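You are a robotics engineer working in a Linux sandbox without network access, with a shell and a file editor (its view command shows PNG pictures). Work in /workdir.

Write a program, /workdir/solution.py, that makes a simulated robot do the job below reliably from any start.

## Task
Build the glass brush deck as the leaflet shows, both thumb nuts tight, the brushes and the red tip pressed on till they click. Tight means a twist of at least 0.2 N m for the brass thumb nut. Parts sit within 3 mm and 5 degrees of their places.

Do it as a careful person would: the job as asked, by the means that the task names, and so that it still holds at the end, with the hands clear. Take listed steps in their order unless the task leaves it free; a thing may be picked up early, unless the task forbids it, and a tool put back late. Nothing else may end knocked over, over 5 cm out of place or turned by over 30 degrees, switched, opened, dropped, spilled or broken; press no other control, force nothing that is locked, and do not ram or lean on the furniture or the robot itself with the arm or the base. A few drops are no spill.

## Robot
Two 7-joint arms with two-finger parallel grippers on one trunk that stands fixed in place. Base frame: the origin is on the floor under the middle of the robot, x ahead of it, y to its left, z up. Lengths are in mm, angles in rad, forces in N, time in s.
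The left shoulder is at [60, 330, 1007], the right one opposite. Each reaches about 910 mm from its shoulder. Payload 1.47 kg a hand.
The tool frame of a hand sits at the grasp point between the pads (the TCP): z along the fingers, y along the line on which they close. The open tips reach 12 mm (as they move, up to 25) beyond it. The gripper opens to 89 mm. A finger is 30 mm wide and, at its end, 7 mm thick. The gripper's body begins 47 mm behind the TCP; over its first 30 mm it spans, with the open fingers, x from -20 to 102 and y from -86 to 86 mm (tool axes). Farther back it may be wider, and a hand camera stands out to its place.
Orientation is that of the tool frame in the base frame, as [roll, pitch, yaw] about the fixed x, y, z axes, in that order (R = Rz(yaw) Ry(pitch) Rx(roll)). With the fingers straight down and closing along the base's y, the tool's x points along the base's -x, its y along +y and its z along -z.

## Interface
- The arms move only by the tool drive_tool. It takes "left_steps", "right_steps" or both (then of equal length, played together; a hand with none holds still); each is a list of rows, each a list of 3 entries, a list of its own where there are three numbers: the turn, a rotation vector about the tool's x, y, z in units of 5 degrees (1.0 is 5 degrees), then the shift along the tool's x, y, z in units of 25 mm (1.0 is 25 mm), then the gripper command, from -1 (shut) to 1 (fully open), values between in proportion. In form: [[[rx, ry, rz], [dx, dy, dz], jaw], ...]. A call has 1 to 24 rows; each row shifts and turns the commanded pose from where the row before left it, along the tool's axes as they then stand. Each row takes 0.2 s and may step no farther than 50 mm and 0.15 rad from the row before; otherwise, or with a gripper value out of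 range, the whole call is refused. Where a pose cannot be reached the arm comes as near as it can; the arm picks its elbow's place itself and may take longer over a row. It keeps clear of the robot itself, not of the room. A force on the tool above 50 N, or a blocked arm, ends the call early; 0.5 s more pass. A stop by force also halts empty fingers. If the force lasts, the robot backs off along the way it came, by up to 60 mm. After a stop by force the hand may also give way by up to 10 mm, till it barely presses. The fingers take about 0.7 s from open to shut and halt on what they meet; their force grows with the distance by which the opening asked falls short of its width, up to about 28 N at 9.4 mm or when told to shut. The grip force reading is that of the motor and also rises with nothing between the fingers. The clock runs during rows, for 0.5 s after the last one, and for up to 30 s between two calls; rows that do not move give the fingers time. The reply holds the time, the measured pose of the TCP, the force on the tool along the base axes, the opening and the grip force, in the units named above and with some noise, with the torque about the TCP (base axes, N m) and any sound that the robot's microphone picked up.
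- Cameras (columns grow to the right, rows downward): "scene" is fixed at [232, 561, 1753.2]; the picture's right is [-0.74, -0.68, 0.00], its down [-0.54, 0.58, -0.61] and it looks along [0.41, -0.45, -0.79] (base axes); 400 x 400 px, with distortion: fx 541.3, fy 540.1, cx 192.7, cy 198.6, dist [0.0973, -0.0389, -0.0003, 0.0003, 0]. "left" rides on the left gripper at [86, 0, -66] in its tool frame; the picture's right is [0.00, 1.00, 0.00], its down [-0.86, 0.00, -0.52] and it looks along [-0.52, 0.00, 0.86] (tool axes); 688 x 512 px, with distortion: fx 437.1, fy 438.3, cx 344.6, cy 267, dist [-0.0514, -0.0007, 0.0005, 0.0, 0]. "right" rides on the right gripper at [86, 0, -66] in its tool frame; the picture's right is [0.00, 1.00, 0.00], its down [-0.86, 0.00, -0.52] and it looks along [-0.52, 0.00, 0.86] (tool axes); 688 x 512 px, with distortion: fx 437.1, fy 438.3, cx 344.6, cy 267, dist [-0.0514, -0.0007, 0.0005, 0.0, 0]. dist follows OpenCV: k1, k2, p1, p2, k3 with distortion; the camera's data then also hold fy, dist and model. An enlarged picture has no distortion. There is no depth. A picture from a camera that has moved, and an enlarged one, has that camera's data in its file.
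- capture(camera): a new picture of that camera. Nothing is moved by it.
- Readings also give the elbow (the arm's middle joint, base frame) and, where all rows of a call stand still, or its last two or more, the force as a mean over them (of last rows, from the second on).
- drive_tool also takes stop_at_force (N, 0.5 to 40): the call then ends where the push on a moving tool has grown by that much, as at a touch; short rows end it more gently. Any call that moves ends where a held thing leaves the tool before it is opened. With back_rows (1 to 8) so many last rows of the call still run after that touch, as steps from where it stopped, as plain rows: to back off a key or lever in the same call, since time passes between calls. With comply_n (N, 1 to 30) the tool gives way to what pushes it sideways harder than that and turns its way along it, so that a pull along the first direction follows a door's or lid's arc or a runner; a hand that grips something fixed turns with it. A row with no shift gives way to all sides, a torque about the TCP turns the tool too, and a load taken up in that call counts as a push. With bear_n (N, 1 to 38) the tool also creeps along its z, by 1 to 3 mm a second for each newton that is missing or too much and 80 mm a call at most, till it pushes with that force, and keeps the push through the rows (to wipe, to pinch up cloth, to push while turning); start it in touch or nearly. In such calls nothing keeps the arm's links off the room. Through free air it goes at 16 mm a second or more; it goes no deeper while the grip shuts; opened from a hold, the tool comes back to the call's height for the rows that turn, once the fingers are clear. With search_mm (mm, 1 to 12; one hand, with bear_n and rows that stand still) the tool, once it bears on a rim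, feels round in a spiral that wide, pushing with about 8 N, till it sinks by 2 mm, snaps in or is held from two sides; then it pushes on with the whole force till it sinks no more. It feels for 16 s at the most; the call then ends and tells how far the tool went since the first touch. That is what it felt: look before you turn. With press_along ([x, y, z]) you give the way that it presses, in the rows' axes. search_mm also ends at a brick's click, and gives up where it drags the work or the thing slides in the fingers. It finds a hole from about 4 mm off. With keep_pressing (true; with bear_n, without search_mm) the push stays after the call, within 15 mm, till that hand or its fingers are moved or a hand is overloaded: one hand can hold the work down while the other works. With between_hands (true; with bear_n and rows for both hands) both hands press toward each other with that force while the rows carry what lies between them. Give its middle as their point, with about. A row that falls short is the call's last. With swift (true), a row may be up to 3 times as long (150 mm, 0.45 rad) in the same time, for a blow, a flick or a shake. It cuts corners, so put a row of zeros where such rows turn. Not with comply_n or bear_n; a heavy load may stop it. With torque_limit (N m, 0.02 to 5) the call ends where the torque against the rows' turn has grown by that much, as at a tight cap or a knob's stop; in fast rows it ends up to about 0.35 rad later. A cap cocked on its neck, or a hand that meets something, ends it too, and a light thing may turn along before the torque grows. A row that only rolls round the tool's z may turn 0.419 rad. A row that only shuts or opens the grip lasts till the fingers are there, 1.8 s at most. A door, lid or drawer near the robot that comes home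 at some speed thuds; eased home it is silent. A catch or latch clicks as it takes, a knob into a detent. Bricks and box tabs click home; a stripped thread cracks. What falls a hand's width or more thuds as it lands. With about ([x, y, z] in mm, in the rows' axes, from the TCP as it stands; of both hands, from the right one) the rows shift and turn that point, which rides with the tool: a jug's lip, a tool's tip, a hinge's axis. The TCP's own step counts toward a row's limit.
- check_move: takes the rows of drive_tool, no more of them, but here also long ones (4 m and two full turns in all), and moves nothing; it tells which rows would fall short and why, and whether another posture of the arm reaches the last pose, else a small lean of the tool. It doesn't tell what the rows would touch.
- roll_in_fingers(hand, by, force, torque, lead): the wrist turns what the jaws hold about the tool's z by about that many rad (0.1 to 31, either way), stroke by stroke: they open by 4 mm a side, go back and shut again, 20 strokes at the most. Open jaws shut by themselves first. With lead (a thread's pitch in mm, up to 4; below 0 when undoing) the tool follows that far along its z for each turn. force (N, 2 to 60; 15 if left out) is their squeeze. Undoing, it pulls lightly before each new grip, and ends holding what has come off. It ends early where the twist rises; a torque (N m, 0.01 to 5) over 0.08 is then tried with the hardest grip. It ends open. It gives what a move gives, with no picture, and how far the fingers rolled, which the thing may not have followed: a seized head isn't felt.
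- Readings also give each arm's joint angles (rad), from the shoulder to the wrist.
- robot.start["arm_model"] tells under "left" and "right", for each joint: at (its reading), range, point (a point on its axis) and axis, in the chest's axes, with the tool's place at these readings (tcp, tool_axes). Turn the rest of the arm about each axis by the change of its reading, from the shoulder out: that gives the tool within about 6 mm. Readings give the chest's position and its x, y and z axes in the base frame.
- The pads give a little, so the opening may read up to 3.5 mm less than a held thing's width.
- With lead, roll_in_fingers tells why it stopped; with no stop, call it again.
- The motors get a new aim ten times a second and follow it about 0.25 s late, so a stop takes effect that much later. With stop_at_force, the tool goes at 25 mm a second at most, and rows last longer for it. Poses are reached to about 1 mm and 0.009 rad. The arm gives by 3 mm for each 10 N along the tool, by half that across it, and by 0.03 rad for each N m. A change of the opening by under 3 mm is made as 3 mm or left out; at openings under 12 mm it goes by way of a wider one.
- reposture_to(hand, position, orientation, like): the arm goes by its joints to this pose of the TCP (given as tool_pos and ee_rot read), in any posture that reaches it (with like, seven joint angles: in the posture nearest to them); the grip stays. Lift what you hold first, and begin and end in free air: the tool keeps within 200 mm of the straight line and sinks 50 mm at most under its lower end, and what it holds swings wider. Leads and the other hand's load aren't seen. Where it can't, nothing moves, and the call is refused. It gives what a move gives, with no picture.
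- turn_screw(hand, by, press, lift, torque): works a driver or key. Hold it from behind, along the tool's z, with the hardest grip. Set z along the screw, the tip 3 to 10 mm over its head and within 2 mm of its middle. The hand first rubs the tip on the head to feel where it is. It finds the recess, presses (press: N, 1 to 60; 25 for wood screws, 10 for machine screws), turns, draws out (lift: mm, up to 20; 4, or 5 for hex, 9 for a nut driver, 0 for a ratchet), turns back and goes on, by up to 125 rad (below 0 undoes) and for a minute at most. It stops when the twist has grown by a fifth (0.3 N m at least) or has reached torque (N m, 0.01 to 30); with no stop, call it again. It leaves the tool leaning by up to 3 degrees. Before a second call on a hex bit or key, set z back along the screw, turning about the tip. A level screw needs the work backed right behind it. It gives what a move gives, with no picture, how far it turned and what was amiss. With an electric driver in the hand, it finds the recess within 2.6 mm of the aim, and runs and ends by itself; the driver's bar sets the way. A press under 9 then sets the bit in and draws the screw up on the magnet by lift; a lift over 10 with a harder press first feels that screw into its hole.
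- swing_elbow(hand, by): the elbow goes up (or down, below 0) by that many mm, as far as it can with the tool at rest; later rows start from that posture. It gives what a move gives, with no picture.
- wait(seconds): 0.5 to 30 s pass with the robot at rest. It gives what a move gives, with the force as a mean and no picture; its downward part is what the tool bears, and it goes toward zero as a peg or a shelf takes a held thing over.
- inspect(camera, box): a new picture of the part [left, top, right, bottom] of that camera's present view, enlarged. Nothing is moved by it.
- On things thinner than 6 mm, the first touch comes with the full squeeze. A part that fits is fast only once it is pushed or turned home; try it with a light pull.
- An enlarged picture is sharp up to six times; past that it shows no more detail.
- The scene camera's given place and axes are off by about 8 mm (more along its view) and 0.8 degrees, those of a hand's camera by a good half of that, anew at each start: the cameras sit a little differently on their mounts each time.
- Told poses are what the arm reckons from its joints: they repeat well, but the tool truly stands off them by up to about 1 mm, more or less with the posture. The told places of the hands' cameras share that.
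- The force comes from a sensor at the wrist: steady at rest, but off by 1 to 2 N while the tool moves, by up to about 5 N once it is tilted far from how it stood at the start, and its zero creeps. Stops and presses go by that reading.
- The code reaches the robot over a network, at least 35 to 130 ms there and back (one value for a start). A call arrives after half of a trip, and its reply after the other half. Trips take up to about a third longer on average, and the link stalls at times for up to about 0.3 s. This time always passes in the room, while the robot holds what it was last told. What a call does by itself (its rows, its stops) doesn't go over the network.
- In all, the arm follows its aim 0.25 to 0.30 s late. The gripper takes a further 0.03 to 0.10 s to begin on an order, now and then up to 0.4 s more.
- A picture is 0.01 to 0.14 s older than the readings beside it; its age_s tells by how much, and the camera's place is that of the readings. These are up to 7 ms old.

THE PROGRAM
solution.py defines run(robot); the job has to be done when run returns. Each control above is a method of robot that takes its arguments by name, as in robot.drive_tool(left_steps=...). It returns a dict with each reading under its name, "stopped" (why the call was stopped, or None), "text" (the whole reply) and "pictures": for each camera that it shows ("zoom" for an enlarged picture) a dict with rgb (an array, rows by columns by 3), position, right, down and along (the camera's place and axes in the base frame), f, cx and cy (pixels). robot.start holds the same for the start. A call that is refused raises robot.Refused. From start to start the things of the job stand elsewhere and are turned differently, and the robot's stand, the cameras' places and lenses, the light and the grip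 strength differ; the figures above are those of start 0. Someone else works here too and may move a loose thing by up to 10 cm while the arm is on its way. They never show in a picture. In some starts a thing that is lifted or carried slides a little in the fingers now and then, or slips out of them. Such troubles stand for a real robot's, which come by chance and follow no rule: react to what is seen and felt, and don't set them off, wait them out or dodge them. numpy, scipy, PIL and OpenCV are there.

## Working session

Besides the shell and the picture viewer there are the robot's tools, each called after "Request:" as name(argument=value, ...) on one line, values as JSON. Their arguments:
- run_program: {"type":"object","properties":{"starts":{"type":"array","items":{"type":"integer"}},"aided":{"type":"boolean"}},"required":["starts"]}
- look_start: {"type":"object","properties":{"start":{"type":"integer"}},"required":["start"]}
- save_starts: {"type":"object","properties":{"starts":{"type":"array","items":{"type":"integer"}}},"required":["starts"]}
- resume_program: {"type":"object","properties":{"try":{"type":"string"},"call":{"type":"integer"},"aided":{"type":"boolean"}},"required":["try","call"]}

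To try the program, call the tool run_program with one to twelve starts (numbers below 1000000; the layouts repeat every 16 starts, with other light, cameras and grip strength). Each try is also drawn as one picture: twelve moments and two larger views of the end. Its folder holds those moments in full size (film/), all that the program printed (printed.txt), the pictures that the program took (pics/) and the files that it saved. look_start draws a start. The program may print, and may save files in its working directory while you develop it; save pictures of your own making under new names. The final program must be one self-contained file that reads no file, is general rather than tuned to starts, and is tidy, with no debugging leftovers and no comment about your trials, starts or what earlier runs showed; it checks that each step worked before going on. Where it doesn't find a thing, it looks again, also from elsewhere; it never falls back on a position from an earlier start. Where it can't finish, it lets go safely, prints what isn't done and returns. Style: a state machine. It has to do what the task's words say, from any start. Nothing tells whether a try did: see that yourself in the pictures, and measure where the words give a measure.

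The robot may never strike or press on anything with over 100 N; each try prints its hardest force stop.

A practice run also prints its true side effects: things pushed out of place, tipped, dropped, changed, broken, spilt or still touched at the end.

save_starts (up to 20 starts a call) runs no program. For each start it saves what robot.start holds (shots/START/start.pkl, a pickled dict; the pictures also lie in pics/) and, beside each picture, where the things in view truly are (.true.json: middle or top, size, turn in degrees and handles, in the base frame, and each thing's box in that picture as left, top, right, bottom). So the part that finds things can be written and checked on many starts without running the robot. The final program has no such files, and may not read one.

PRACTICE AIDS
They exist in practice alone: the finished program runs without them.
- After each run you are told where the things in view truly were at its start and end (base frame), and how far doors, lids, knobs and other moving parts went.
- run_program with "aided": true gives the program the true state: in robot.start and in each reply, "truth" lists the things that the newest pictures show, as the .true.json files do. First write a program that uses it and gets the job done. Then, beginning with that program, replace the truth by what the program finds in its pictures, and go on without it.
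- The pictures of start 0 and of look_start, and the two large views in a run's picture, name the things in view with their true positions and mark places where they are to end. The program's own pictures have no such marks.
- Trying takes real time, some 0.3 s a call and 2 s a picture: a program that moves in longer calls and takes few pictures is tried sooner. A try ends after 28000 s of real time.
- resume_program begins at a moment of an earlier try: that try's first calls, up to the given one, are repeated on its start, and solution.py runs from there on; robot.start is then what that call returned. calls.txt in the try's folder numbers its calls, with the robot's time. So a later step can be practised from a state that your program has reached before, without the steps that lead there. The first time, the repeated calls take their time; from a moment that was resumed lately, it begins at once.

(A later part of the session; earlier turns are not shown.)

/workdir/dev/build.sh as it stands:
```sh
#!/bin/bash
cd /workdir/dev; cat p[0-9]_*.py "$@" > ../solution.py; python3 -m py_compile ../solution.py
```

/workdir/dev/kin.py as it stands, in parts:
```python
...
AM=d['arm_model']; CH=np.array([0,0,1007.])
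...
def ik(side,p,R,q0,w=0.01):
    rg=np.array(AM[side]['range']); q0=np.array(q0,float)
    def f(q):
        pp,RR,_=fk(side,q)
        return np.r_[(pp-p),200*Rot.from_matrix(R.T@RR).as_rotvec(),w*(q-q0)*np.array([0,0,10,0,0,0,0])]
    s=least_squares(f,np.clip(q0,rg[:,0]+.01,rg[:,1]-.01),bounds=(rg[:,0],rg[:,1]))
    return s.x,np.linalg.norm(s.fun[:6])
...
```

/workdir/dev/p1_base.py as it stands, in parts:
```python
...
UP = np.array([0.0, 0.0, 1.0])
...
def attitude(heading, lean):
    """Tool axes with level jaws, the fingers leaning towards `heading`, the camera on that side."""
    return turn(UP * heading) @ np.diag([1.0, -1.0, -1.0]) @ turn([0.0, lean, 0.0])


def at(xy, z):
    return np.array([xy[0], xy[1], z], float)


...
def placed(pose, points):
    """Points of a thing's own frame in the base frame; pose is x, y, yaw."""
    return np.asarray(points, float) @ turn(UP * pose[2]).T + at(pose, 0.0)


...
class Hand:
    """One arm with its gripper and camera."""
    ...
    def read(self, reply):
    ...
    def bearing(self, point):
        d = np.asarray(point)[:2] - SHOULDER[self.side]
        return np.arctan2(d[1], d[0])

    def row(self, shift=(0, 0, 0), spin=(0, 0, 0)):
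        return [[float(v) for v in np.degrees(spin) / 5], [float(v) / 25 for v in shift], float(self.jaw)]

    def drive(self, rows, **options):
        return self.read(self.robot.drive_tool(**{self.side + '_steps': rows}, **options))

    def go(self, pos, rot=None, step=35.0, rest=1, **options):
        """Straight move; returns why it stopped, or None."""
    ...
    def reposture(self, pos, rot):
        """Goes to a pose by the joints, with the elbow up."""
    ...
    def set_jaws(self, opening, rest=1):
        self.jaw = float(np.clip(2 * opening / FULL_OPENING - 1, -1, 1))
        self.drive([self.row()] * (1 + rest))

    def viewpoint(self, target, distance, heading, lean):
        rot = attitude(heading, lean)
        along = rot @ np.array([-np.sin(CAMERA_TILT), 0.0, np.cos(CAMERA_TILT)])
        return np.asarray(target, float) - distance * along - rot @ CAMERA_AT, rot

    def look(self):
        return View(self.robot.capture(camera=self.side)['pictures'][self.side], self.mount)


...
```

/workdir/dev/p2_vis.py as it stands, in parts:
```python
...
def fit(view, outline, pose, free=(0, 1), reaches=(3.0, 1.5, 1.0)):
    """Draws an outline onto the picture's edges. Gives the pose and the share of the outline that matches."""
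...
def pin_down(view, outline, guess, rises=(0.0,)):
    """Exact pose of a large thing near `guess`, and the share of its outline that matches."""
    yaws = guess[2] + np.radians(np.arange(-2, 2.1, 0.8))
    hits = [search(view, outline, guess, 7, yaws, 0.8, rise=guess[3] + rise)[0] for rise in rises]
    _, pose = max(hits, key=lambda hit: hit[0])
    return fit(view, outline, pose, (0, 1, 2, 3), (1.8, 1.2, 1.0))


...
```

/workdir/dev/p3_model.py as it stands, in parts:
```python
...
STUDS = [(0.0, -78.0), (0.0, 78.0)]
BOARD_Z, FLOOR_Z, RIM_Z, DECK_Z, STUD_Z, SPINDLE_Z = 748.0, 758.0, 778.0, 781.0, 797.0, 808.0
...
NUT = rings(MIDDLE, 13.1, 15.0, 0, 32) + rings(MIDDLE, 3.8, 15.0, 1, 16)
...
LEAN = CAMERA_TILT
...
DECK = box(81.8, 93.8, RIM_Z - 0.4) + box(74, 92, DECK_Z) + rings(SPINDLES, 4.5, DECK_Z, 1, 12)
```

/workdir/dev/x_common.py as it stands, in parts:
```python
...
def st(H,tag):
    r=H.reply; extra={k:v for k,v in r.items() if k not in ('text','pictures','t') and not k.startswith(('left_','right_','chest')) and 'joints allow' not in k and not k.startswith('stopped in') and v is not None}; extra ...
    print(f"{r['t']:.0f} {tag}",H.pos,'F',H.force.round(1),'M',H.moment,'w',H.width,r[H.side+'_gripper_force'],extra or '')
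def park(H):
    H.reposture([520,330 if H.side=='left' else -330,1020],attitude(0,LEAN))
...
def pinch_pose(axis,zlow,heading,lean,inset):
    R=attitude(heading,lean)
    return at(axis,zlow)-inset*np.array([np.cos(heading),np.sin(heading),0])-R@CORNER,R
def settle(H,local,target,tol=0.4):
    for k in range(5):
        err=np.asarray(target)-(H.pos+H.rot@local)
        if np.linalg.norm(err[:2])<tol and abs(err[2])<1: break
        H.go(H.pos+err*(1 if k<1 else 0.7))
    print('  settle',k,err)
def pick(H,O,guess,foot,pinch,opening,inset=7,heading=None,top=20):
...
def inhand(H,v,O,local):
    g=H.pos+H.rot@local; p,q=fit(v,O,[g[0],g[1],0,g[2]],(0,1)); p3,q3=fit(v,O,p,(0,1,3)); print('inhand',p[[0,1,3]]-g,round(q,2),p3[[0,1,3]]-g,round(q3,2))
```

View /workdir/dev/a.png

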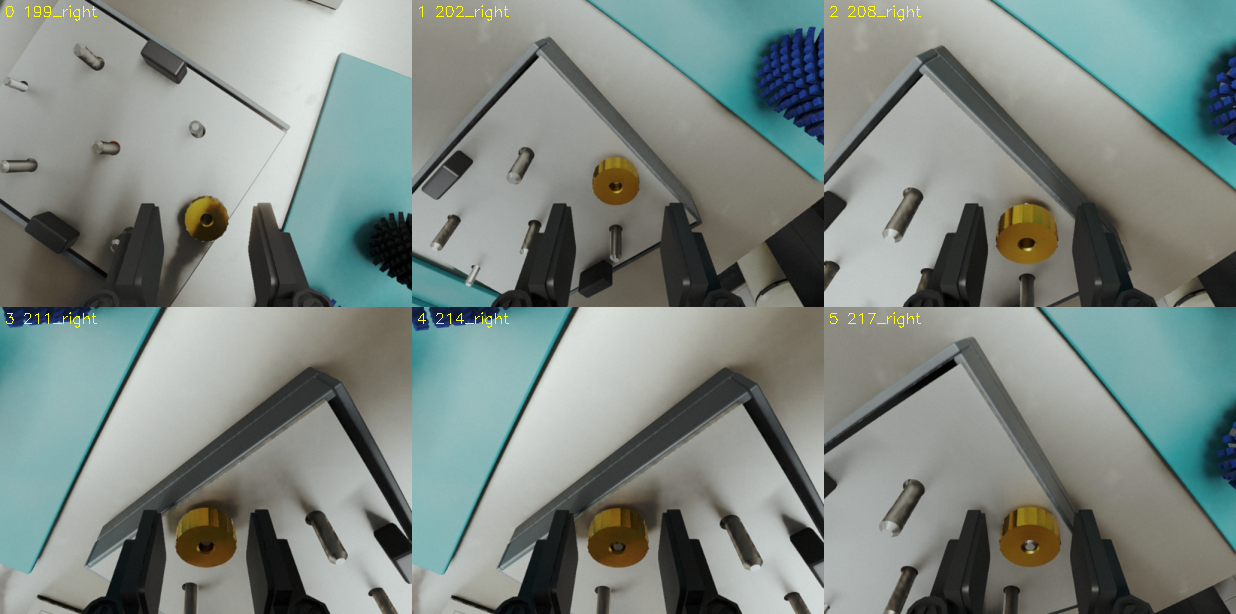

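```bash
cd /workdir/dev; cat > x5.py <<'EOF'
def run(robot):
    np.set_printoptions(precision=2)
    L, R = Hand(robot,'left'), Hand(robot,'right')
    L.mount=np.array([-0.00316, 0.00816, -0.00407, -0.90142, 4.01322, 7.85112])
    R.mount=np.array([0.00348, 0.00468, 0.00356, -0.681, -1.86604, 3.53222])
    case=np.array([731.333,-25.407,-0.261,0])
    R.jaw=2*40/89-1
    R.go(R.pos+UP*90); park(R)
    local,Rg=pick(R,NUT,np.array([573,-366.]),BOARD_Z,2.5,44,top=15)
    R.go(R.pos+UP*150); st(R,'lifted')
    t=placed(case,[at(STUDS[1],SPINDLE_Z+15)])[0]; Rp=attitude(R.bearing(t),LEAN)
    R.go(t-Rp@local-30*Rp[:,0]*[1,1,0]+UP*75,Rp); v=R.look(); inhand(R,v,NUT,local)
    t=placed(case,[at(STUDS[1],STUD_Z+4)])[0]; R.go(t-Rp@local+UP*20); settle(R,local,t); st(R,'over'); R.look()
    R.go(R.pos-UP*20,stop_at_force=4); st(R,'in'); print('foot',R.pos+R.rot@local-at(t,0)); R.look()
    R.set_jaws(40); st(R,'open'); v=R.look(); inhand(R,v,NUT,local)
    R.go(R.pos+UP*60); park(R)
    L.jaw=2*40/89-1
    b=L.bearing(t); lean=0.35
    L.go(*L.viewpoint(at(t,800),170,b,LEAN)); v=L.look(); p,q=fit(v,NUT,[t[0],t[1],0,787.7]); print(p,q)
    pos,Rg=pinch_pose(p,791,b-0.9,lean,5)
    L.go(pos+UP*25,Rg); settle(L,np.zeros(3),pos); st(L,'down')
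    local=L.rot.T@(at(p,795)-L.pos); up=L.rot.T@UP
    for k in range(6):
        L.set_jaws(23); st(L,'shut')
        a=L.pos+L.rot@local
        ccw=-1 if k<0 else 1
        break
    L.set_jaws(36)
    L.drive([L.row(spin=up*0.12)]*15+[L.row()],about=[float(x) for x in local]); st(L,'back'); print(L.pos+L.rot@local,L.joints)
    for k in range(4):
        L.set_jaws(23); st(L,'shut')
        for j in range(3):
            L.drive([L.row(spin=-up*0.12)]*5+[L.row()],about=[float(x) for x in local],torque_limit=0.3); st(L,'turn')
        print(L.pos+L.rot@local,L.joints)
        L.set_jaws(36)
        L.drive([L.row(spin=up*0.12)]*15+[L.row()],about=[float(x) for x in local]); st(L,'back'); print(L.pos+L.rot@local,L.joints)
    v=L.look(); print(fit(v,NUT,p,(0,1,3)))
EOF
./build.sh x_common.py x5.py
```

```text
(no output)
```

Request:
resume_program(try="013_start0", call=180)

```text
start 0: the program ran to its end; ended at 499 s after 55 calls; force stops 0; side effects: none; picture: runs/014_start0/film.png
truly, at the start (base frame, mm): brush deck case middle [731.0, -24.0, 774.0], turned -105.0 degrees; orange drive wheel middle [659.0, 280.0, 758.0], turned -94.0 degrees; white drive wheel middle [666.0, 369.0, 758.0], turned -94.0 degrees; white drive wheel middle [653.0, 191.0, 758.0], turned -94.0 degrees; white drive wheel middle [586.0, 330.0, 758.0], turned -94.0 degrees; white drive wheel middle [579.0, 242.0, 758.0], turned -94.0 degrees; deck plate middle [779.0, 271.0, 767.0], turned -94.0 degrees; tall black glass brush middle [732.0, -250.0, 814.0], turned -90.0 degrees; short blue glass brush middle [652.0, -208.0, 799.0], turned -90.0 degrees; short blue glass brush middle [653.0, -296.0, 799.0], turned -90.0 degrees; short blue glass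 brush middle [653.0, -384.0, 799.0], turned -90.0 degrees; short blue glass brush middle [733.0, -340.0, 799.0], turned -90.0 degrees; red brush tip middle [573.0, -296.0, 760.0], turned -90.0 degrees; brass thumb nut middle [572.0, -226.0, 756.0], turned -90.0 degrees; brass thumb nut middle [573.0, -366.0, 756.0], turned -90.0 degrees; brush board middle [708.0, -295.0, 753.0], turned -90.0 degrees
truly, at the end (base frame, mm): brush deck case middle [731.0, -24.0, 774.0], turned -105.0 degrees; white drive wheel middle [783.0, 5.0, 768.0], turned -123.0 degrees; white drive wheel middle [701.0, 27.0, 768.0], turned -120.0 degrees; white drive wheel middle [761.0, -76.0, 768.0], turned -114.0 degrees; deck plate middle [732.0, -25.0, 789.0], turned -105.0 degrees; tall black glass brush middle [732.0, -250.0, 814.0], turned -90.0 degrees; short blue glass brush middle [652.0, -208.0, 799.0], turned -90.0 degrees; short blue glass brush middle [653.0, -296.0, 799.0], turned -90.0 degrees; short blue glass brush middle [653.0, -384.0, 799.0], turned -90.0 degrees; short blue glass brush middle [733.0, -340.0, 799.0], turned -90.0 degrees; red brush tip middle [573.0, -296.0, 760.0], turned -90.0 degrees; brass thumb nut middle [711.0, -100.0, 789.0], turned -110.0 degrees; brass thumb nut middle [751.0, 51.0, 794.0], turned -51.0 degrees; brush deck leaflet middle [997.0, 59.0, 873.0], turned -90.0 degrees; drive wheel board middle [709.0, 276.0, 748.0], turned -94.0 degrees; brush board middle [708.0, -295.0, 753.0], turned -90.0 degrees
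truly, parts that move: brown carton back bottom flap turns from 90 (shut) to 0 (open) degrees: 0 at the start, 0 to 0 on the way, 0 at the end; brown carton front bottom flap turns from 90 (shut) to 0 (open) degrees: 0 at the start, 0 to 0 on the way, 0 at the end
  0.04] w 39.7 0.1 
442 shut [751.3  52.9 819.9] F [ 1.4 -0.1 -0.1] M [ 0.07 -0.07 -0.04] w 25.3 18.3 
447 back [750.5  53.8 819.9] F [-0.2  0.1  0.5] M [ 0.   -0.03  0.  ] w 35.5 0.2 
[750.    53.27 795.  ] [ 0.55  1.02 -0.18  1.   -0.17  0.94  1.07]
449 shut [751.1  51.2 820.8] F [ 1.4 -1.7  0.7] M [-0.13 -0.13 -0.12] w 26.9 18.6 
451 turn [751.   51.7 820.6] F [ 0.3 -2.4  1.5] M [-0.02 -0.06  0.  ] w 26.9 18.5 
453 turn [750.8  52.2 820.4] F [ 1.2 -2.5  1.2] M [ 0.07 -0.11  0.03] w 26.9 18.0 
456 turn [751.1  53.5 819.9] F [1.6 0.6 2.2] M [ 0.08 -0.11  0.07] w 25.0 16.1 
[750.81  54.14 795.  ] [ 0.04  1.08  0.53  1.   -0.2   0.93 -0.93]
461 back [750.9  53.4 818.8] F [0.1 0.6 0.8] M [-0.09  0.02 -0.01] w 35.5 0.0 
[750.36  52.8  793.9 ] [ 0.54  1.03 -0.16  0.99 -0.19  0.94  1.08]
462 shut [751.2  51.4 819.4] F [ 1.8 -1.6  0.6] M [-0.17 -0.15 -0.04] w 26.2 18.3 
464 turn [751.1  51.7 819.4] F [ 0.5 -2.4  0.5] M [-0.11 -0.04  0.02] w 26.2 17.7 
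466 turn [750.7  52.8 819.2] F [-0.6 -1.4  0.3] M [ 0.02 -0.05  0.06] w 25.0 15.2 
468 turn [751.3  53.5 819.1] F [ 1.7  0.1 -0.3] M [ 0.07 -0.04  0.02] w 25.0 14.9 
[750.94  54.14 794.2 ] [ 0.03  1.09  0.54  1.   -0.22  0.94 -0.92]
473 back [751.   53.9 818.8] F [-0.2  0.4  0.6] M [-0.06 -0.03 -0.01] w 35.5 0.0 
[750.39  53.42 793.9 ] [ 0.55  1.03 -0.18  0.98 -0.17  0.95  1.07]
475 shut [751.5  51.6 819.2] F [ 2.6 -2.1  0.5] M [-0.01 -0.02 -0.03] w 26.2 18.6 
477 turn [750.9  51.8 819.2] F [ 0.9 -1.8  0.2] M [-0.06 -0.08  0.01] w 25.0 15.0 
479 turn [751.   52.4 819.2] F [ 2.  -2.4  0.1] M [ 0.01 -0.05  0.04] w 25.0 14.9 
480 turn [751.4  52.7 819. ] F [ 3.5 -2.5 -0.3] M [ 0.07 -0.08  0.07] w 25.0 14.7 
[751.02  53.34 794.1 ] [ 0.04  1.08  0.52  0.99 -0.2   0.94 -0.93]
486 back [750.3  53.6 819.3] F [-0.4  0.5  0.6] M [-0.06 -0.05  0.  ] w 35.5 0.1 
[749.8   53.13 794.4 ] [ 0.56  1.03 -0.21  1.   -0.15  0.94  1.06]
488 shut [751.1  51.4 819.8] F [ 1.7 -1.7  0.5] M [-0.15 -0.12 -0.01] w 26.2 18.6 
489 turn [750.6  51.8 819.4] F [ 1.  -2.1  0.3] M [-0.04 -0.06 -0.01] w 25.0 14.8 
491 turn [750.8  52.4 819.1] F [-0.6 -0.7  0.5] M [ 0.01 -0.06  0.03] w 25.0 15.0 
493 turn [751.2  52.9 819. ] F [ 3.9 -1.8 -0.3] M [-0.03 -0.05  0.07] w 25.0 14.3 
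[750.85  53.5  794.1 ] [ 0.04  1.08  0.51  0.99 -0.18  0.94 -0.94]
499 back [750.6  53.7 818.5] F [-0.3  0.3  0.7] M [-0.06 -0.04 -0.02] w 35.5 0.0 
[750.01  53.17 793.6 ] [ 0.57  1.04 -0.22  0.98 -0.13  0.95  1.06]
(array([749.55,  52.26,   0.  , 785.45]), 0.7916666666666666)
```

```bash
cd /workdir/dev; tail -2 ../runs/014_start0/calls.txt; cat > x6.py <<'EOF'
def run(robot):
    np.set_printoptions(precision=2)
    L, R = Hand(robot,'left'), Hand(robot,'right')
    L.mount=np.array([-0.00316, 0.00816, -0.00407, -0.90142, 4.01322, 7.85112])
    p=np.array([750.5,52.5,0,786]); b=L.bearing(p)
    L.jaw=2*36/89-1
    pos,Rg=pinch_pose(p,787,b+1.1,0.35,5)
    L.go(pos,Rg)
    local=L.rot.T@(at(p,791)-L.pos); up=L.rot.T@UP; ab=[float(x) for x in local]
    for k in range(20):
        L.set_jaws(23)
        L.drive([L.row(spin=-up*0.1375)]*16+[L.row()],about=ab,torque_limit=0.2); st(L,'turn')
        if L.reply['stopped']: break
        L.set_jaws(36)
        L.drive([L.row(spin=up*0.1375)]*16+[L.row()],about=ab)
        L.aim=L.rot
        L.go(at(p,max(791-0.35*k,788))-L.rot@local)
    L.drive([L.row()]*3); st(L,'still')
    L.set_jaws(36); st(L,'open')
    pos,Rg=pinch_pose(p,784,b+0.3,0.35,5)
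    L.aim=L.rot; L.go(pos,Rg); st(L,'re'); local=L.rot.T@(at(p,788)-L.pos); up=L.rot.T@UP; ab=[float(x) for x in local]
    L.set_jaws(0,2); st(L,'shut')
    for k in range(8):
        L.drive([L.row(spin=-up*0.01)]*3+[L.row()]*3,about=ab); st(L,'creep %.3f'%np.arctan2(L.rot[0,1],-L.rot[1,1]))
        if L.moment[2]>0.45: break
    L.set_jaws(36); st(L,'open')
    v=L.look(); print(fit(v,NUT,[p[0],p[1],0,781],(0,1,3)))
    L.aim=L.rot; L.go(L.pos+UP*60); park(L)
EOF
./build.sh x_common.py x6.py
```

```text
234 498.9 s drive_tool
235 499.0 s capture
```

Request:
resume_program(try="014_start0", call=235)

```text
start 0: the program ran to its end; ended at 702 s after 89 calls; force stops 0; side effects: none; picture: runs/015_start0/film.png
truly, at the start (base frame, mm): brush deck case middle [731.0, -24.0, 774.0], turned -105.0 degrees; orange drive wheel middle [659.0, 280.0, 758.0], turned -94.0 degrees; white drive wheel middle [666.0, 369.0, 758.0], turned -94.0 degrees; white drive wheel middle [653.0, 191.0, 758.0], turned -94.0 degrees; white drive wheel middle [586.0, 330.0, 758.0], turned -94.0 degrees; white drive wheel middle [579.0, 242.0, 758.0], turned -94.0 degrees; deck plate middle [779.0, 271.0, 767.0], turned -94.0 degrees; tall black glass brush middle [732.0, -250.0, 814.0], turned -90.0 degrees; short blue glass brush middle [652.0, -208.0, 799.0], turned -90.0 degrees; short blue glass brush middle [653.0, -296.0, 799.0], turned -90.0 degrees; short blue glass brush middle [653.0, -384.0, 799.0], turned -90.0 degrees; short blue glass brush middle [733.0, -340.0, 799.0], turned -90.0 degrees; red brush tip middle [573.0, -296.0, 760.0], turned -90.0 degrees; brass thumb nut middle [572.0, -226.0, 756.0], turned -90.0 degrees; brass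 thumb nut middle [573.0, -366.0, 756.0], turned -90.0 degrees; brush board middle [708.0, -295.0, 753.0], turned -90.0 degrees
truly, at the end (base frame, mm): brush deck case middle [730.0, -23.0, 774.0], turned -104.0 degrees; orange drive wheel middle [730.0, -24.0, 768.0], turned -117.0 degrees; white drive wheel middle [781.0, 7.0, 768.0], turned -122.0 degrees; white drive wheel middle [679.0, -54.0, 768.0], turned -112.0 degrees; white drive wheel middle [700.0, 27.0, 768.0], turned -119.0 degrees; deck plate middle [731.0, -24.0, 789.0], turned -104.0 degrees; tall black glass brush middle [732.0, -250.0, 814.0], turned -90.0 degrees; short blue glass brush middle [652.0, -208.0, 799.0], turned -90.0 degrees; short blue glass brush middle [653.0, -296.0, 799.0], turned -90.0 degrees; short blue glass brush middle [653.0, -384.0, 799.0], turned -90.0 degrees; short blue glass brush middle [733.0, -340.0, 799.0], turned -90.0 degrees; red brush tip middle [573.0, -296.0, 760.0], turned -90.0 degrees; brass thumb nut middle [711.0, -99.0, 789.0], turned -109.0 degrees; brass thumb nut middle [749.0, 52.0, 789.0], turned -83.0 degrees; brush board middle [708.0, -295.0, 753.0], turned -90.0 degrees; drive wheel board middle [709.0, 276.0, 748.0], turned -94.0 degrees
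truly, parts that move: brown carton back bottom flap turns from 90 (shut) to 0 (open) degrees: 0 at the start, 0 to 0 on the way, 0 at the end
.   0.5 -0.1] M [ 0.06 -0.09  0.01] w 26.9 18.6 
518 turn [751.   53.2 815.5] F [ 2.7  0.4 -0.1] M [ 0.16 -0.03  0.05] w 25.0 15.8 
531 turn [751.1  51.9 815.2] F [-0.2  0.   0. ] M [ 0.13 -0.04  0.01] w 25.3 15.6 
543 turn [750.8  51.5 814.7] F [ 1.7 -0.2 -0.3] M [ 0.14 -0.07  0.07] w 25.6 15.9 
555 turn [750.5  52.2 813.4] F [ 1.6  0.8 -0.1] M [ 0.07 -0.06  0.04] w 26.2 18.6 
567 turn [750.8  52.2 813.6] F [ 1.4 -0.2  0. ] M [ 0.15 -0.04  0.  ] w 26.9 18.5 
579 turn [750.6  51.8 813.7] F [ 0.5  0.8 -0.3] M [ 0.11 -0.1   0.01] w 25.6 15.8 
591 turn [750.7  51.8 813.3] F [-1.5  0.2  0. ] M [ 0.11 -0.09  0.03] w 25.3 17.5 
603 turn [750.7  51.8 812.2] F [-2.1  1.  -0.2] M [ 0.06 -0.09  0.06] w 25.6 17.2 
615 turn [750.5  51.8 812. ] F [-0.3  1.5  0.1] M [ 0.11 -0.04  0.  ] w 26.2 18.2 
627 turn [750.5  52.6 812. ] F [-1.3  3.   0. ] M [ 0.2  -0.03  0.07] w 26.9 18.6 
641 turn [750.2  51.9 811.8] F [-1.5 -2.3  0.3] M [ 0.12 -0.08  0.03] w 25.0 14.5 
653 turn [750.4  51.7 812. ] F [-0.9  0.3 -1.7] M [ 0.07 -0.13  0.04] w 25.3 16.6 
666 turn [750.   52.6 811.9] F [0.7 0.9 0.1] M [ 0.15 -0.06  0.03] w 25.3 16.1 
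676 turn [751.9  52.6 812. ] F [0.1 2.5 0.5] M [-0.05 -0.07  0.02] w 25.3 17.3 {'stopped': 'stopped in row 8 (left hand): the torque grew by the amount asked; the commanded pose is now the measured one'}
678 still [752.   52.7 812. ] F [-0.4  1.9  0.5] M [-0.07 -0.08  0.11] w 25.3 16.6 
679 open [752.   52.6 812. ] F [-0.4  0.7  0.5] M [-0.1  -0.05 -0.02] w 35.5 0.0 
680 re [751.4  51.7 813.2] F [-0.4  0.5  0.4] M [-0.07 -0.06 -0.02] w 35.5 0.1 
682 shut [751.6  52.6 812.9] F [-0.7  1.5  0.7] M [-0.08 -0.05 -0.02] w 25.3 28.5 
684 creep -0.108 [751.5  52.6 812.9] F [1.5 1.6 0.5] M [0.01 0.01 0.12] w 25.3 28.1 
686 creep -0.135 [751.4  52.7 812.9] F [2.2 1.8 0.6] M [-0.16 -0.27  0.13] w 25.0 27.0 
687 creep -0.165 [751.3  52.6 812.9] F [2.1 1.8 0.6] M [-0.08  0.02  0.13] w 25.0 27.9 
689 creep -0.198 [751.3  52.6 812.9] F [1.6 1.4 0.4] M [-0.02 -0.14  0.24] w 25.3 28.2 
691 creep -0.226 [751.3  52.6 812.9] F [1.8 1.7 0.4] M [-0.22  0.03  0.28] w 25.3 28.1 
693 creep -0.257 [751.2  52.6 812.9] F [2.  1.6 0.6] M [ 0.1  -0.23  0.08] w 25.3 27.9 
695 creep -0.287 [751.2  52.6 812.8] F [2.2 1.1 0.3] M [-0.02 -0.15  0.17] w 25.3 28.0 
697 creep -0.313 [751.2  52.6 812.8] F [2.3 2.  0.3] M [-0.11 -0.12  0.15] w 25.3 28.5 
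698 open [750.7  51.9 813. ] F [0.1 0.5 0.3] M [ 0.01 -0.04  0.02] w 36.5 0.0 
(array([749.33,  52.87,   0.  , 783.14]), 0.6458333333333334)
```

```bash
cd /workdir/dev; tail -8 ../runs/015_start0/calls.txt; cat > x7.py <<'EOF'
def run(robot):
    np.set_printoptions(precision=2)
    L, R = Hand(robot,'left'), Hand(robot,'right')
    L.mount=np.array([-0.00316, 0.00816, -0.00407, -0.90142, 4.01322, 7.85112])
    p=np.array([750.3,52.5,0,786]); b=L.bearing(p)
    L.jaw=2*36/89-1
    pos,Rg=pinch_pose(p,784,b+0.6,0.35,5)
    L.aim=L.rot; L.go(pos,Rg); st(L,'re'); local=L.rot.T@(at(p,788)-L.pos); up=L.rot.T@UP; ab=[float(x) for x in local]
    def mz(n=6):
        ms=[]
        for i in range(n): L.drive([L.row()]*2); ms.append(L.moment.copy())
        return np.mean(ms,0),np.std(ms,0)
    print(mz()); print(L.reply['text'])
    v=L.look(); c0=pin_down(v,DECK,np.array([730.5,-23.,-0.25,0])); print(c0)
    L.set_jaws(0,2); st(L,'shut'); print(mz())
    for k in range(14):
        L.drive([L.row(spin=-up*0.02)]*4+[L.row()]*2,about=ab); m=mz(); print('%.3f'%np.arctan2(L.rot[0,1],-L.rot[1,1]),m,L.force,L.width,[k for k in L.reply if 'sound' in k or 'hear' in k])
        if m[0][2]>0.6: break
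    L.set_jaws(36); st(L,'open')
    v=L.look(); print(fit(v,NUT,[p[0],p[1],0,781],(0,1,3)))
    L.aim=L.rot; L.go(L.pos+UP*60); park(L)
EOF
./build.sh x_common.py x7.py
```

```text
317 691.1 s drive_tool
318 693.0 s drive_tool
319 694.9 s drive_tool
320 696.8 s drive_tool
321 698.1 s drive_tool
322 698.3 s capture
323 699.7 s drive_tool
324 702.1 s reposture_to
```

Request:
resume_program(try="015_start0", call=322)

```text
start 0: the program ran to its end; ended at 840 s after 117 calls; force stops 0; side effects: none; picture: runs/016_start0/film.png
truly, at the start (base frame, mm): brush deck case middle [731.0, -24.0, 774.0], turned -105.0 degrees; orange drive wheel middle [659.0, 280.0, 758.0], turned -94.0 degrees; white drive wheel middle [666.0, 369.0, 758.0], turned -94.0 degrees; white drive wheel middle [653.0, 191.0, 758.0], turned -94.0 degrees; white drive wheel middle [586.0, 330.0, 758.0], turned -94.0 degrees; white drive wheel middle [579.0, 242.0, 758.0], turned -94.0 degrees; deck plate middle [779.0, 271.0, 767.0], turned -94.0 degrees; tall black glass brush middle [732.0, -250.0, 814.0], turned -90.0 degrees; short blue glass brush middle [652.0, -208.0, 799.0], turned -90.0 degrees; short blue glass brush middle [653.0, -296.0, 799.0], turned -90.0 degrees; short blue glass brush middle [653.0, -384.0, 799.0], turned -90.0 degrees; short blue glass brush middle [733.0, -340.0, 799.0], turned -90.0 degrees; red brush tip middle [573.0, -296.0, 760.0], turned -90.0 degrees; brass thumb nut middle [572.0, -226.0, 756.0], turned -90.0 degrees; brass thumb nut middle [573.0, -366.0, 756.0], turned -90.0 degrees; brush board middle [708.0, -295.0, 753.0], turned -90.0 degrees
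truly, at the end (base frame, mm): brush deck case middle [730.0, -23.0, 774.0], turned -104.0 degrees; orange drive wheel middle [730.0, -24.0, 768.0], turned -117.0 degrees; white drive wheel middle [782.0, 7.0, 768.0], turned -122.0 degrees; white drive wheel middle [679.0, -54.0, 768.0], turned -112.0 degrees; white drive wheel middle [700.0, 27.0, 768.0], turned -119.0 degrees; deck plate middle [731.0, -24.0, 789.0], turned -104.0 degrees; tall black glass brush middle [732.0, -250.0, 814.0], turned -90.0 degrees; short blue glass brush middle [652.0, -208.0, 799.0], turned -90.0 degrees; short blue glass brush middle [653.0, -296.0, 799.0], turned -90.0 degrees; short blue glass brush middle [653.0, -384.0, 799.0], turned -90.0 degrees; short blue glass brush middle [733.0, -340.0, 799.0], turned -90.0 degrees; red brush tip middle [573.0, -296.0, 760.0], turned -90.0 degrees; brass thumb nut middle [711.0, -99.0, 789.0], turned -109.0 degrees; brass thumb nut middle [749.0, 52.0, 789.0], turned -87.0 degrees; brush board middle [708.0, -295.0, 753.0], turned -90.0 degrees; drive wheel board middle [709.0, 276.0, 748.0], turned -94.0 degrees
rray([0.01, 0.01, 0.01]))
t: 706.8
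left_tool_pos: [750.6, 52.5, 812.8]
left_ee_rot: [3.133, -0.349, 0.22]
left_ft_force: [-0.5, 0.4, 0.3]
left_mean force: [-0.46, 0.46, 0.27]
left_moment: [-0.04, -0.07, -0.01]
left_gripper_width: 36.5
left_gripper_force: 0.0
left_joint angles: [0.538, 0.955, -0.178, 1.168, -0.094, 0.747, 0.733]
left_elbow: [296.0, 200.0, 1134.0]
right_tool_pos: [520.0, -330.2, 1019.7]
right_ee_rot: [-3.14, -0.548, 0.002]
right_ft_force: [-0.9, 0.3, -0.2]
right_mean force: [-1.01, 0.23, -0.06]
right_moment: [-0.03, -0.15, -0.01]
right_gripper_width: 40.0
right_gripper_force: 0.0
right_joint angles: [0.028, -0.408, -0.028, 2.508, -0.019, 0.496, 0.012]
right_elbow: [-7.9, -332.9, 1296.9]
left joints allow a turn about the tool's z of: [4.189, -2.618]
chest position: [0.1, 0.0, 1006.9]
chest axes: [[1.0, 0.0, 0.0], [0.0, 1.0, 0.0], [0.0, 0.0, 1.0]]
(array([729.43, -25.24,  -0.24,  -2.08]), 0.14754098360655737)
709 shut [750.4  52.9 812.8] F [-1.   1.3  0.6] M [-0.18 -0.07  0.  ] w 26.9 28.0 
(array([-0.01, -0.01,  0.06]), array([0.1 , 0.05, 0.06]))
0.135 (array([-0.02, -0.04, -0.02]), array([0.11, 0.04, 0.08])) [-3.44  3.03  0.99] 26.9 []
0.060 (array([ 0.05, -0.1 , -0.03]), array([0.14, 0.05, 0.06])) [1.86 2.09 0.61] 26.9 []
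-0.027 (array([-0.01, -0.07, -0.07]), array([0.14, 0.04, 0.06])) [-0.72 -0.22  0.81] 26.9 []
-0.110 (array([ 0.13, -0.06, -0.1 ]), array([0.11, 0.06, 0.06])) [-0.38  0.14  0.65] 25.9 []
-0.190 (array([ 0.12, -0.12, -0.15]), array([0.07, 0.05, 0.05])) [1.89 1.86 0.69] 25.6 []
-0.263 (array([-0.05,  0.08,  0.13]), array([0.09, 0.11, 0.08])) [-2.83  2.43  0.82] 25.0 []
-0.341 (array([-0.03, -0.09,  0.09]), array([0.11, 0.06, 0.06])) [2.14 1.96 0.45] 25.3 []
-0.421 (array([-0.13,  0.03,  0.23]), array([0.04, 0.04, 0.07])) [-0.51 -0.11  0.28] 25.6 []
-0.499 (array([-0.04, -0.04,  0.18]), array([0.05, 0.06, 0.09])) [-0.78 -0.08 -0.1 ] 26.2 []
-0.581 (array([-0.01,  0.02,  0.1 ]), array([0.06, 0.05, 0.08])) [-2.63  1.96  0.16] 26.9 []
-0.662 (array([ 0.  , -0.13,  0.09]), array([0.05, 0.06, 0.08])) [-0.69 -0.28  0.19] 26.9 []
-0.744 (array([ 0.13, -0.14,  0.09]), array([0.07, 0.03, 0.06])) [-0.78  2.74  0.2 ] 26.9 []
-0.831 (array([ 0.08, -0.21, -0.04]), array([0.07, 0.04, 0.05])) [ 1.05  2.37 -0.02] 26.9 []
-0.907 (array([ 0.02, -0.07,  0.01]), array([0.06, 0.05, 0.05])) [-0.81 -0.32 -0.09] 26.2 []
835 open [750.4  52.5 812.1] F [-0.5 -0.3 -0.2] M [ 0.02 -0.07  0.04] w 35.5 0.0 
(array([749.97,  51.73,   0.  , 784.76]), 0.625)
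```

```bash
cd /workdir; cat runs/016_start0/printed.txt | cut -c1-220 | head -50
```

```text
700 re [750.6  52.3 812.8] F [-0.5  0.5  0.3] M [-0.07 -0.07 -0.02] w 36.5 0.1 
(array([-0.05, -0.07, -0.01]), array([0.01, 0.01, 0.01]))
t: 706.8
left_tool_pos: [750.6, 52.5, 812.8]
left_ee_rot: [3.133, -0.349, 0.22]
left_ft_force: [-0.5, 0.4, 0.3]
left_mean force: [-0.46, 0.46, 0.27]
left_moment: [-0.04, -0.07, -0.01]
left_gripper_width: 36.5
left_gripper_force: 0.0
left_joint angles: [0.538, 0.955, -0.178, 1.168, -0.094, 0.747, 0.733]
left_elbow: [296.0, 200.0, 1134.0]
right_tool_pos: [520.0, -330.2, 1019.7]
right_ee_rot: [-3.14, -0.548, 0.002]
right_ft_force: [-0.9, 0.3, -0.2]
right_mean force: [-1.01, 0.23, -0.06]
right_moment: [-0.03, -0.15, -0.01]
right_gripper_width: 40.0
right_gripper_force: 0.0
right_joint angles: [0.028, -0.408, -0.028, 2.508, -0.019, 0.496, 0.012]
right_elbow: [-7.9, -332.9, 1296.9]
left joints allow a turn about the tool's z of: [4.189, -2.618]
chest position: [0.1, 0.0, 1006.9]
chest axes: [[1.0, 0.0, 0.0], [0.0, 1.0, 0.0], [0.0, 0.0, 1.0]]
(array([729.43, -25.24,  -0.24,  -2.08]), 0.14754098360655737)
709 shut [750.4  52.9 812.8] F [-1.   1.3  0.6] M [-0.18 -0.07  0.  ] w 26.9 28.0 
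(array([-0.01, -0.01,  0.06]), array([0.1 , 0.05, 0.06]))
0.135 (array([-0.02, -0.04, -0.02]), array([0.11, 0.04, 0.08])) [-3.44  3.03  0.99] 26.9 []
0.060 (array([ 0.05, -0.1 , -0.03]), array([0.14, 0.05, 0.06])) [1.86 2.09 0.61] 26.9 []
-0.027 (array([-0.01, -0.07, -0.07]), array([0.14, 0.04, 0.06])) [-0.72 -0.22  0.81] 26.9 []
-0.110 (array([ 0.13, -0.06, -0.1 ]), array([0.11, 0.06, 0.06])) [-0.38  0.14  0.65] 25.9 []
-0.190 (array([ 0.12, -0.12, -0.15]), array([0.07, 0.05, 0.05])) [1.89 1.86 0.69] 25.6 []
-0.263 (array([-0.05,  0.08,  0.13]), array([0.09, 0.11, 0.08])) [-2.83  2.43  0.82] 25.0 []
-0.341 (array([-0.03, -0.09,  0.09]), array([0.11, 0.06, 0.06])) [2.14 1.96 0.45] 25.3 []
-0.421 (array([-0.13,  0.03,  0.23]), array([0.04, 0.04, 0.07])) [-0.51 -0.11  0.28] 25.6 []
-0.499 (array([-0.04, -0.04,  0.18]), array([0.05, 0.06, 0.09])) [-0.78 -0.08 -0.1 ] 26.2 []
-0.581 (array([-0.01,  0.02,  0.1 ]), array([0.06, 0.05, 0.08])) [-2.63  1.96  0.16] 26.9 []
-0.662 (array([ 0.  , -0.13,  0.09]), array([0.05, 0.06, 0.08])) [-0.69 -0.28  0.19] 26.9 []
-0.744 (array([ 0.13, -0.14,  0.09]), array([0.07, 0.03, 0.06])) [-0.78  2.74  0.2 ] 26.9 []
-0.831 (array([ 0.08, -0.21, -0.04]), array([0.07, 0.04, 0.05])) [ 1.05  2.37 -0.02] 26.9 []
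-0.907 (array([ 0.02, -0.07,  0.01]), array([0.06, 0.05, 0.05])) [-0.81 -0.32 -0.09] 26.2 []
835 open [750.4  52.5 812.1] F [-0.5 -0.3 -0.2] M [ 0.02 -0.07  0.04] w 35.5 0.0 
(array([749.97,  51.73,   0.  , 784.76]), 0.625)
```

```bash
cd /workdir/dev; tail -1 ../runs/016_start0/calls.txt; cat > x8.py <<'EOF'
def run(robot):
    np.set_printoptions(precision=2)
    L, R = Hand(robot,'left'), Hand(robot,'right')
    p=np.array([710.3,-99.2,781]); b=R.bearing(p)
    R.jaw=2*36/89-1
    R.reposture(p+UP*90,attitude(b+0.6,0)); R.go(p+UP*50); settle(R,np.zeros(3),p+UP*27); st(R,'down')
    def mz(n=5):
        ms=[]
        for i in range(n): R.drive([R.row()]); ms.append(R.moment.copy())
        return np.mean(ms,0),np.std(ms,0)
    print(mz())
    R.set_jaws(0,2); st(R,'shut'); print(mz())
    for k in range(6):
        R.drive([R.row(spin=[0,0,0.02])]*4); m0=R.moment[2]; m=mz(); print('%.3f'%np.arctan2(R.rot[0,1],-R.rot[1,1]),m0,m,R.force,R.width)
        if m[0][2]>0.5: break
    R.set_jaws(36); st(R,'open')
    R.go(R.pos+UP*60); R.look()
EOF
./build.sh x_common.py x8.py
```

```text
439 839.8 s reposture_to
```

Request:
resume_program(try="015_start0", call=324, aided=true)

```text
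start 0: the program ran to its end; ended at 763 s after 57 calls; force stops 0; side effects: none; picture: runs/017_start0/film.png
truly, at the start (base frame, mm): brush deck case middle [731.0, -24.0, 774.0], turned -105.0 degrees; orange drive wheel middle [659.0, 280.0, 758.0], turned -94.0 degrees; white drive wheel middle [666.0, 369.0, 758.0], turned -94.0 degrees; white drive wheel middle [653.0, 191.0, 758.0], turned -94.0 degrees; white drive wheel middle [586.0, 330.0, 758.0], turned -94.0 degrees; white drive wheel middle [579.0, 242.0, 758.0], turned -94.0 degrees; deck plate middle [779.0, 271.0, 767.0], turned -94.0 degrees; tall black glass brush middle [732.0, -250.0, 814.0], turned -90.0 degrees; short blue glass brush middle [652.0, -208.0, 799.0], turned -90.0 degrees; short blue glass brush middle [653.0, -296.0, 799.0], turned -90.0 degrees; short blue glass brush middle [653.0, -384.0, 799.0], turned -90.0 degrees; short blue glass brush middle [733.0, -340.0, 799.0], turned -90.0 degrees; red brush tip middle [573.0, -296.0, 760.0], turned -90.0 degrees; brass thumb nut middle [572.0, -226.0, 756.0], turned -90.0 degrees; brass thumb nut middle [573.0, -366.0, 756.0], turned -90.0 degrees; brush board middle [708.0, -295.0, 753.0], turned -90.0 degrees
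truly, at the end (base frame, mm): brush deck case middle [730.0, -23.0, 774.0], turned -104.0 degrees; orange drive wheel middle [730.0, -24.0, 768.0], turned -117.0 degrees; white drive wheel middle [781.0, 7.0, 768.0], turned -122.0 degrees; white drive wheel middle [679.0, -54.0, 768.0], turned -112.0 degrees; white drive wheel middle [700.0, 27.0, 768.0], turned -119.0 degrees; white drive wheel middle [761.0, -74.0, 768.0], turned -114.0 degrees; deck plate middle [731.0, -24.0, 789.0], turned -104.0 degrees; tall black glass brush middle [732.0, -250.0, 814.0], turned -90.0 degrees; short blue glass brush middle [652.0, -208.0, 799.0], turned -90.0 degrees; short blue glass brush middle [653.0, -296.0, 799.0], turned -90.0 degrees; short blue glass brush middle [653.0, -384.0, 799.0], turned -90.0 degrees; short blue glass brush middle [733.0, -340.0, 799.0], turned -90.0 degrees; red brush tip middle [573.0, -296.0, 760.0], turned -90.0 degrees; brass thumb nut middle [711.0, -99.0, 789.0], turned -114.0 degrees; brass thumb nut middle [749.0, 52.0, 789.0], turned -83.0 degrees; brush board middle [708.0, -295.0, 753.0], turned -90.0 degrees
truly, parts that move: brown carton back bottom flap turns from 90 (shut) to 0 (open) degrees: 0 at the start, 0 to 0 on the way, 0 at the end
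  settle 4 [ 0.  -0.8 -0.2]
712 down [709.5 -99.1 808.4] F [-1.1  0.  -0.2] M [ 0.02 -0.17  0.  ] w 35.8 0.1 {'truth': "[{'name': 'brush deck case', 'centre': [730.0, -23.0, 774.0], 'size': [188.0, 164.0, 68.0], 'yaw': -104.0, 'tilt': 0, 'foot_top_z': [740.0, 808.0]}, {"}
(array([ 0.03, -0.18,  0.  ]), array([0.01, 0.01, 0.  ]))
718 shut [710.7 -99.9 808.4] F [-0.2 -0.3  1. ] M [-0.09 -0.24 -0.07] w 25.6 28.2 {'truth': "[{'name': 'brush deck case', 'centre': [730.0, -23.0, 774.0], 'size': [188.0, 164.0, 68.0], 'yaw': -104.0, 'tilt': 0, 'foot_top_z': [740.0, 808.0]}, {"}
(array([-0.05, -0.24, -0.14]), array([0.03, 0.09, 0.02]))
0.860 0.18 (array([ 0.04, -0.07,  0.02]), array([0.04, 0.14, 0.03])) [ 3.56 -0.18  1.22] 25.3
0.784 0.45 (array([ 0.02, -0.14,  0.27]), array([0.12, 0.07, 0.1 ])) [ 2.31 -1.43  0.85] 25.3
0.707 0.47 (array([ 0.08, -0.17,  0.25]), array([0.12, 0.02, 0.08])) [ 3.33 -0.48  0.09] 25.6
0.628 0.31 (array([-0.11, -0.22,  0.18]), array([0.06, 0.06, 0.02])) [ 2.43 -1.28  0.48] 25.9
0.547 0.31 (array([ 0.  , -0.13,  0.2 ]), array([0.08, 0.05, 0.03])) [ 0.22  0.49 -1.84] 26.2
0.463 0.25 (array([-0.11, -0.12,  0.15]), array([0.07, 0.04, 0.12])) [-0.85  0.92 -2.75] 26.9
761 open [710.4 -99.7 807.6] F [-0.8  0.1 -0.9] M [ 0.04 -0.18  0.01] w 35.5 0.0 {'truth': "[{'name': 'brush deck case', 'centre': [730.0, -23.0, 774.0], 'size': [188.0, 164.0, 68.0], 'yaw': -104.0, 'tilt': 0, 'foot_top_z': [740.0, 808.0]}, {"}
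```

```bash
cd /workdir/dev; cat > t5.py <<'EOF'
from kin import *
def Rz(a): return Rot.from_rotvec([0,0,a]).as_matrix()
def tool(az,lean): return Rz(az)@np.diag([1.,-1,-1])@Rot.from_rotvec([0,lean,0]).as_matrix()
for z in (808,860,930,1000):
  out=[]
  for lean in (0,0.05,0.1,0.15,0.2,0.35,0.545):
    q=[0.4,0.9,0,1.1,0,1,0]
    for d in range(680,900,2):
        az=-0.4; p=np.array([60+d*np.cos(az),330+d*np.sin(az),z])
        q,e=ik('left',p,tool(az,lean),q)
        if e>0.3: break
    out.append(d-2)
  print(z,out,q.round(2))
print(AM['left']['range'])
EOF
python3 t5.py
```

```text
808 [722, 736, 748, 760, 772, 804, 840] [ 0.4   1.44  0.    0.4  -0.    0.76  0.  ]
860 [716, 730, 742, 754, 766, 802, 840] [ 0.4   1.36  0.    0.4  -0.    0.84  0.  ]
930 [702, 714, 728, 742, 754, 792, 834] [ 0.4   1.25  0.    0.4  -0.    0.95  0.  ]
1000 [678, 692, 706, 720, 734, 774, 820] [ 0.4   1.14  0.    0.4  -0.    1.05  0.  ]
[[-3.05433, 3.05433], [-2.02458, 2.05949], [-3.05433, 3.05433], [-0.05236, 3.15905], [-3.05433, 3.05433], [-1.65806, 3.10669], [-3.05433, 3.05433]]
```

```bash
cd /workdir/dev; sed -i "s/if k not in ('text','pictures','t')/if k not in ('text','pictures','t','truth')/" x_common.py; cat > x9.py <<'EOF'
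def run(robot):
    np.set_printoptions(precision=2)
    L, R = Hand(robot,'left'), Hand(robot,'right')
    L.mount=np.array([-0.00316, 0.00816, -0.00407, -0.90142, 4.01322, 7.85112])
    p=np.array([750.5,52.5,0,786]); b=L.bearing(p); lean=0.125
    L.jaw=2*36/89-1
    L.go(L.pos+UP*25)
    Rg=attitude(b,lean)
    def seat(extra):
        tip=781+1.5+28*lean+extra
        return at(p,789)+Rg[:,2]*((tip-789)/Rg[2,2]-25)
    L.go(seat(3)-Rg[:,2]*25,Rg); settle(L,np.zeros(3),seat(3)); st(L,'down')
    for k in range(4):
        L.read(robot.roll_in_fingers(hand='left',by=19,force=20,torque=0.4,lead=1.0)); st(L,'roll'); print(L.joints)
        if L.reply['stopped']: break
        L.go(L.pos+UP*2.7)
    L.go(L.pos-Rg[:,2]*0+UP*0); v=L.look(); print(fit(v,NUT,[p[0],p[1],0,781],(0,1,3)))
    L.read(robot.roll_in_fingers(hand='left',by=1,force=28,torque=0.4,lead=1.0)); st(L,'again')
    L.go(L.pos+UP*40);L.look()
EOF
./build.sh x_common.py x9.py
```

```text
(no output)
```

Request:
resume_program(try="014_start0", call=235)

```text
start 0: the program ran to its end; ended at 651 s after 15 calls; force stops 0; side effects: none; picture: runs/018_start0/film.png
truly, at the start (base frame, mm): brush deck case middle [731.0, -24.0, 774.0], turned -105.0 degrees; orange drive wheel middle [659.0, 280.0, 758.0], turned -94.0 degrees; white drive wheel middle [666.0, 369.0, 758.0], turned -94.0 degrees; white drive wheel middle [653.0, 191.0, 758.0], turned -94.0 degrees; white drive wheel middle [586.0, 330.0, 758.0], turned -94.0 degrees; white drive wheel middle [579.0, 242.0, 758.0], turned -94.0 degrees; deck plate middle [779.0, 271.0, 767.0], turned -94.0 degrees; tall black glass brush middle [732.0, -250.0, 814.0], turned -90.0 degrees; short blue glass brush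 middle [652.0, -208.0, 799.0], turned -90.0 degrees; short blue glass brush middle [653.0, -296.0, 799.0], turned -90.0 degrees; short blue glass brush middle [653.0, -384.0, 799.0], turned -90.0 degrees; short blue glass brush middle [733.0, -340.0, 799.0], turned -90.0 degrees; red brush tip middle [573.0, -296.0, 760.0], turned -90.0 degrees; brass thumb nut middle [572.0, -226.0, 756.0], turned -90.0 degrees; brass thumb nut middle [573.0, -366.0, 756.0], turned -90.0 degrees; brush board middle [708.0, -295.0, 753.0], turned -90.0 degrees
truly, at the end (base frame, mm): brush deck case middle [731.0, -24.0, 774.0], turned -105.0 degrees; orange drive wheel middle [731.0, -24.0, 768.0], turned -118.0 degrees; white drive wheel middle [783.0, 6.0, 768.0], turned -122.0 degrees; white drive wheel middle [701.0, 27.0, 768.0], turned -120.0 degrees; deck plate middle [732.0, -25.0, 789.0], turned -105.0 degrees; tall black glass brush middle [732.0, -250.0, 814.0], turned -90.0 degrees; short blue glass brush middle [652.0, -208.0, 799.0], turned -90.0 degrees; short blue glass brush middle [653.0, -296.0, 799.0], turned -90.0 degrees; short blue glass brush middle [653.0, -384.0, 799.0], turned -90.0 degrees; short blue glass brush middle [733.0, -340.0, 799.0], turned -90.0 degrees; red brush tip middle [573.0, -296.0, 760.0], turned -90.0 degrees; brass thumb nut middle [711.0, -99.0, 789.0], turned -110.0 degrees; brass thumb nut middle [751.0, 52.0, 789.0], turned -116.0 degrees; brush deck leaflet middle [997.0, 59.0, 873.0], turned -90.0 degrees; drive wheel board middle [709.0, 276.0, 748.0], turned -94.0 degrees; brush board middle [708.0, -295.0, 753.0], turned -90.0 degrees
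  settle 4 [ 0.71 -0.04 -0.3 ]
508 down [747.8  54.5 813.5] F [-0.4 -0.5  0.2] M [ 0.08 -0.06  0.03] w 35.5 0.0 
571 roll [750.3  52.9 809.9] F [-0.8 -0.5  0.5] M [ 0.08 -0.07  0.02] w 39.0 0.0 {'fingers rolled': '18.675', 'strokes': '7'}
[ 0.22  1.2   0.44  0.7  -0.43  1.19 -2.85]
641 roll [749.3  53.6 809.3] F [-0.5 -0.3  0.4] M [ 0.05 -0.07  0.03] w 38.4 0.0 {'stopped': 'the twist at the wrist rose to the torque asked for', 'fingers rolled': '13.544', 'strokes': '7'}
[ 0.35  1.14  0.06  0.76 -0.04  1.12 -0.26]
(array([748.72,  53.42,   0.  , 780.79]), 0.8333333333333334)
649 again [751.6  51.9 809.6] F [-0.7 -0.5  0.8] M [ 0.06 -0.09  0.01] w 38.7 0.2 {'fingers rolled': '0.995', 'strokes': '1'}
```

```bash
cd /workdir/dev; cat > x10.py <<'EOF'
def run(robot):
    np.set_printoptions(precision=2)
    L, R = Hand(robot,'left'), Hand(robot,'right')
    p=np.array([711,-99.7,781]); b=R.bearing(p)
    R.jaw=2*38/89-1
    def yaw():
        r=robot.capture(camera='right')
        return [(t['yaw'],t['centre'][2]) for t in r['truth'] if 'nut' in t['name'] and t['centre'][0]>650]
    def yaw2(r):
        return [t['yaw'] for t in r['truth'] if ('nut' in t['name'] and t['centre'][0]>650) or 'case' in t['name']]
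    print(yaw())
    R.go(R.pos-UP*4.5)
    for tq in (0.1,0.15,0.2,0.25,0.3,0.35,0.4,0.4,0.45,0.5,0.6,0.8):
        r=R.read(robot.roll_in_fingers(hand='right',by=6 if tq<0.11 else 2,force=25,torque=tq,lead=0.1)); print(tq,yaw2(r),r['stopped'],r['fingers rolled'],r['strokes'],R.pos,[ (k,r[k]) for k in r if 'sound' in k or 'hear' in k])
    print(yaw())
EOF
./build.sh x_common.py x10.py
```

```text
(no output)
```

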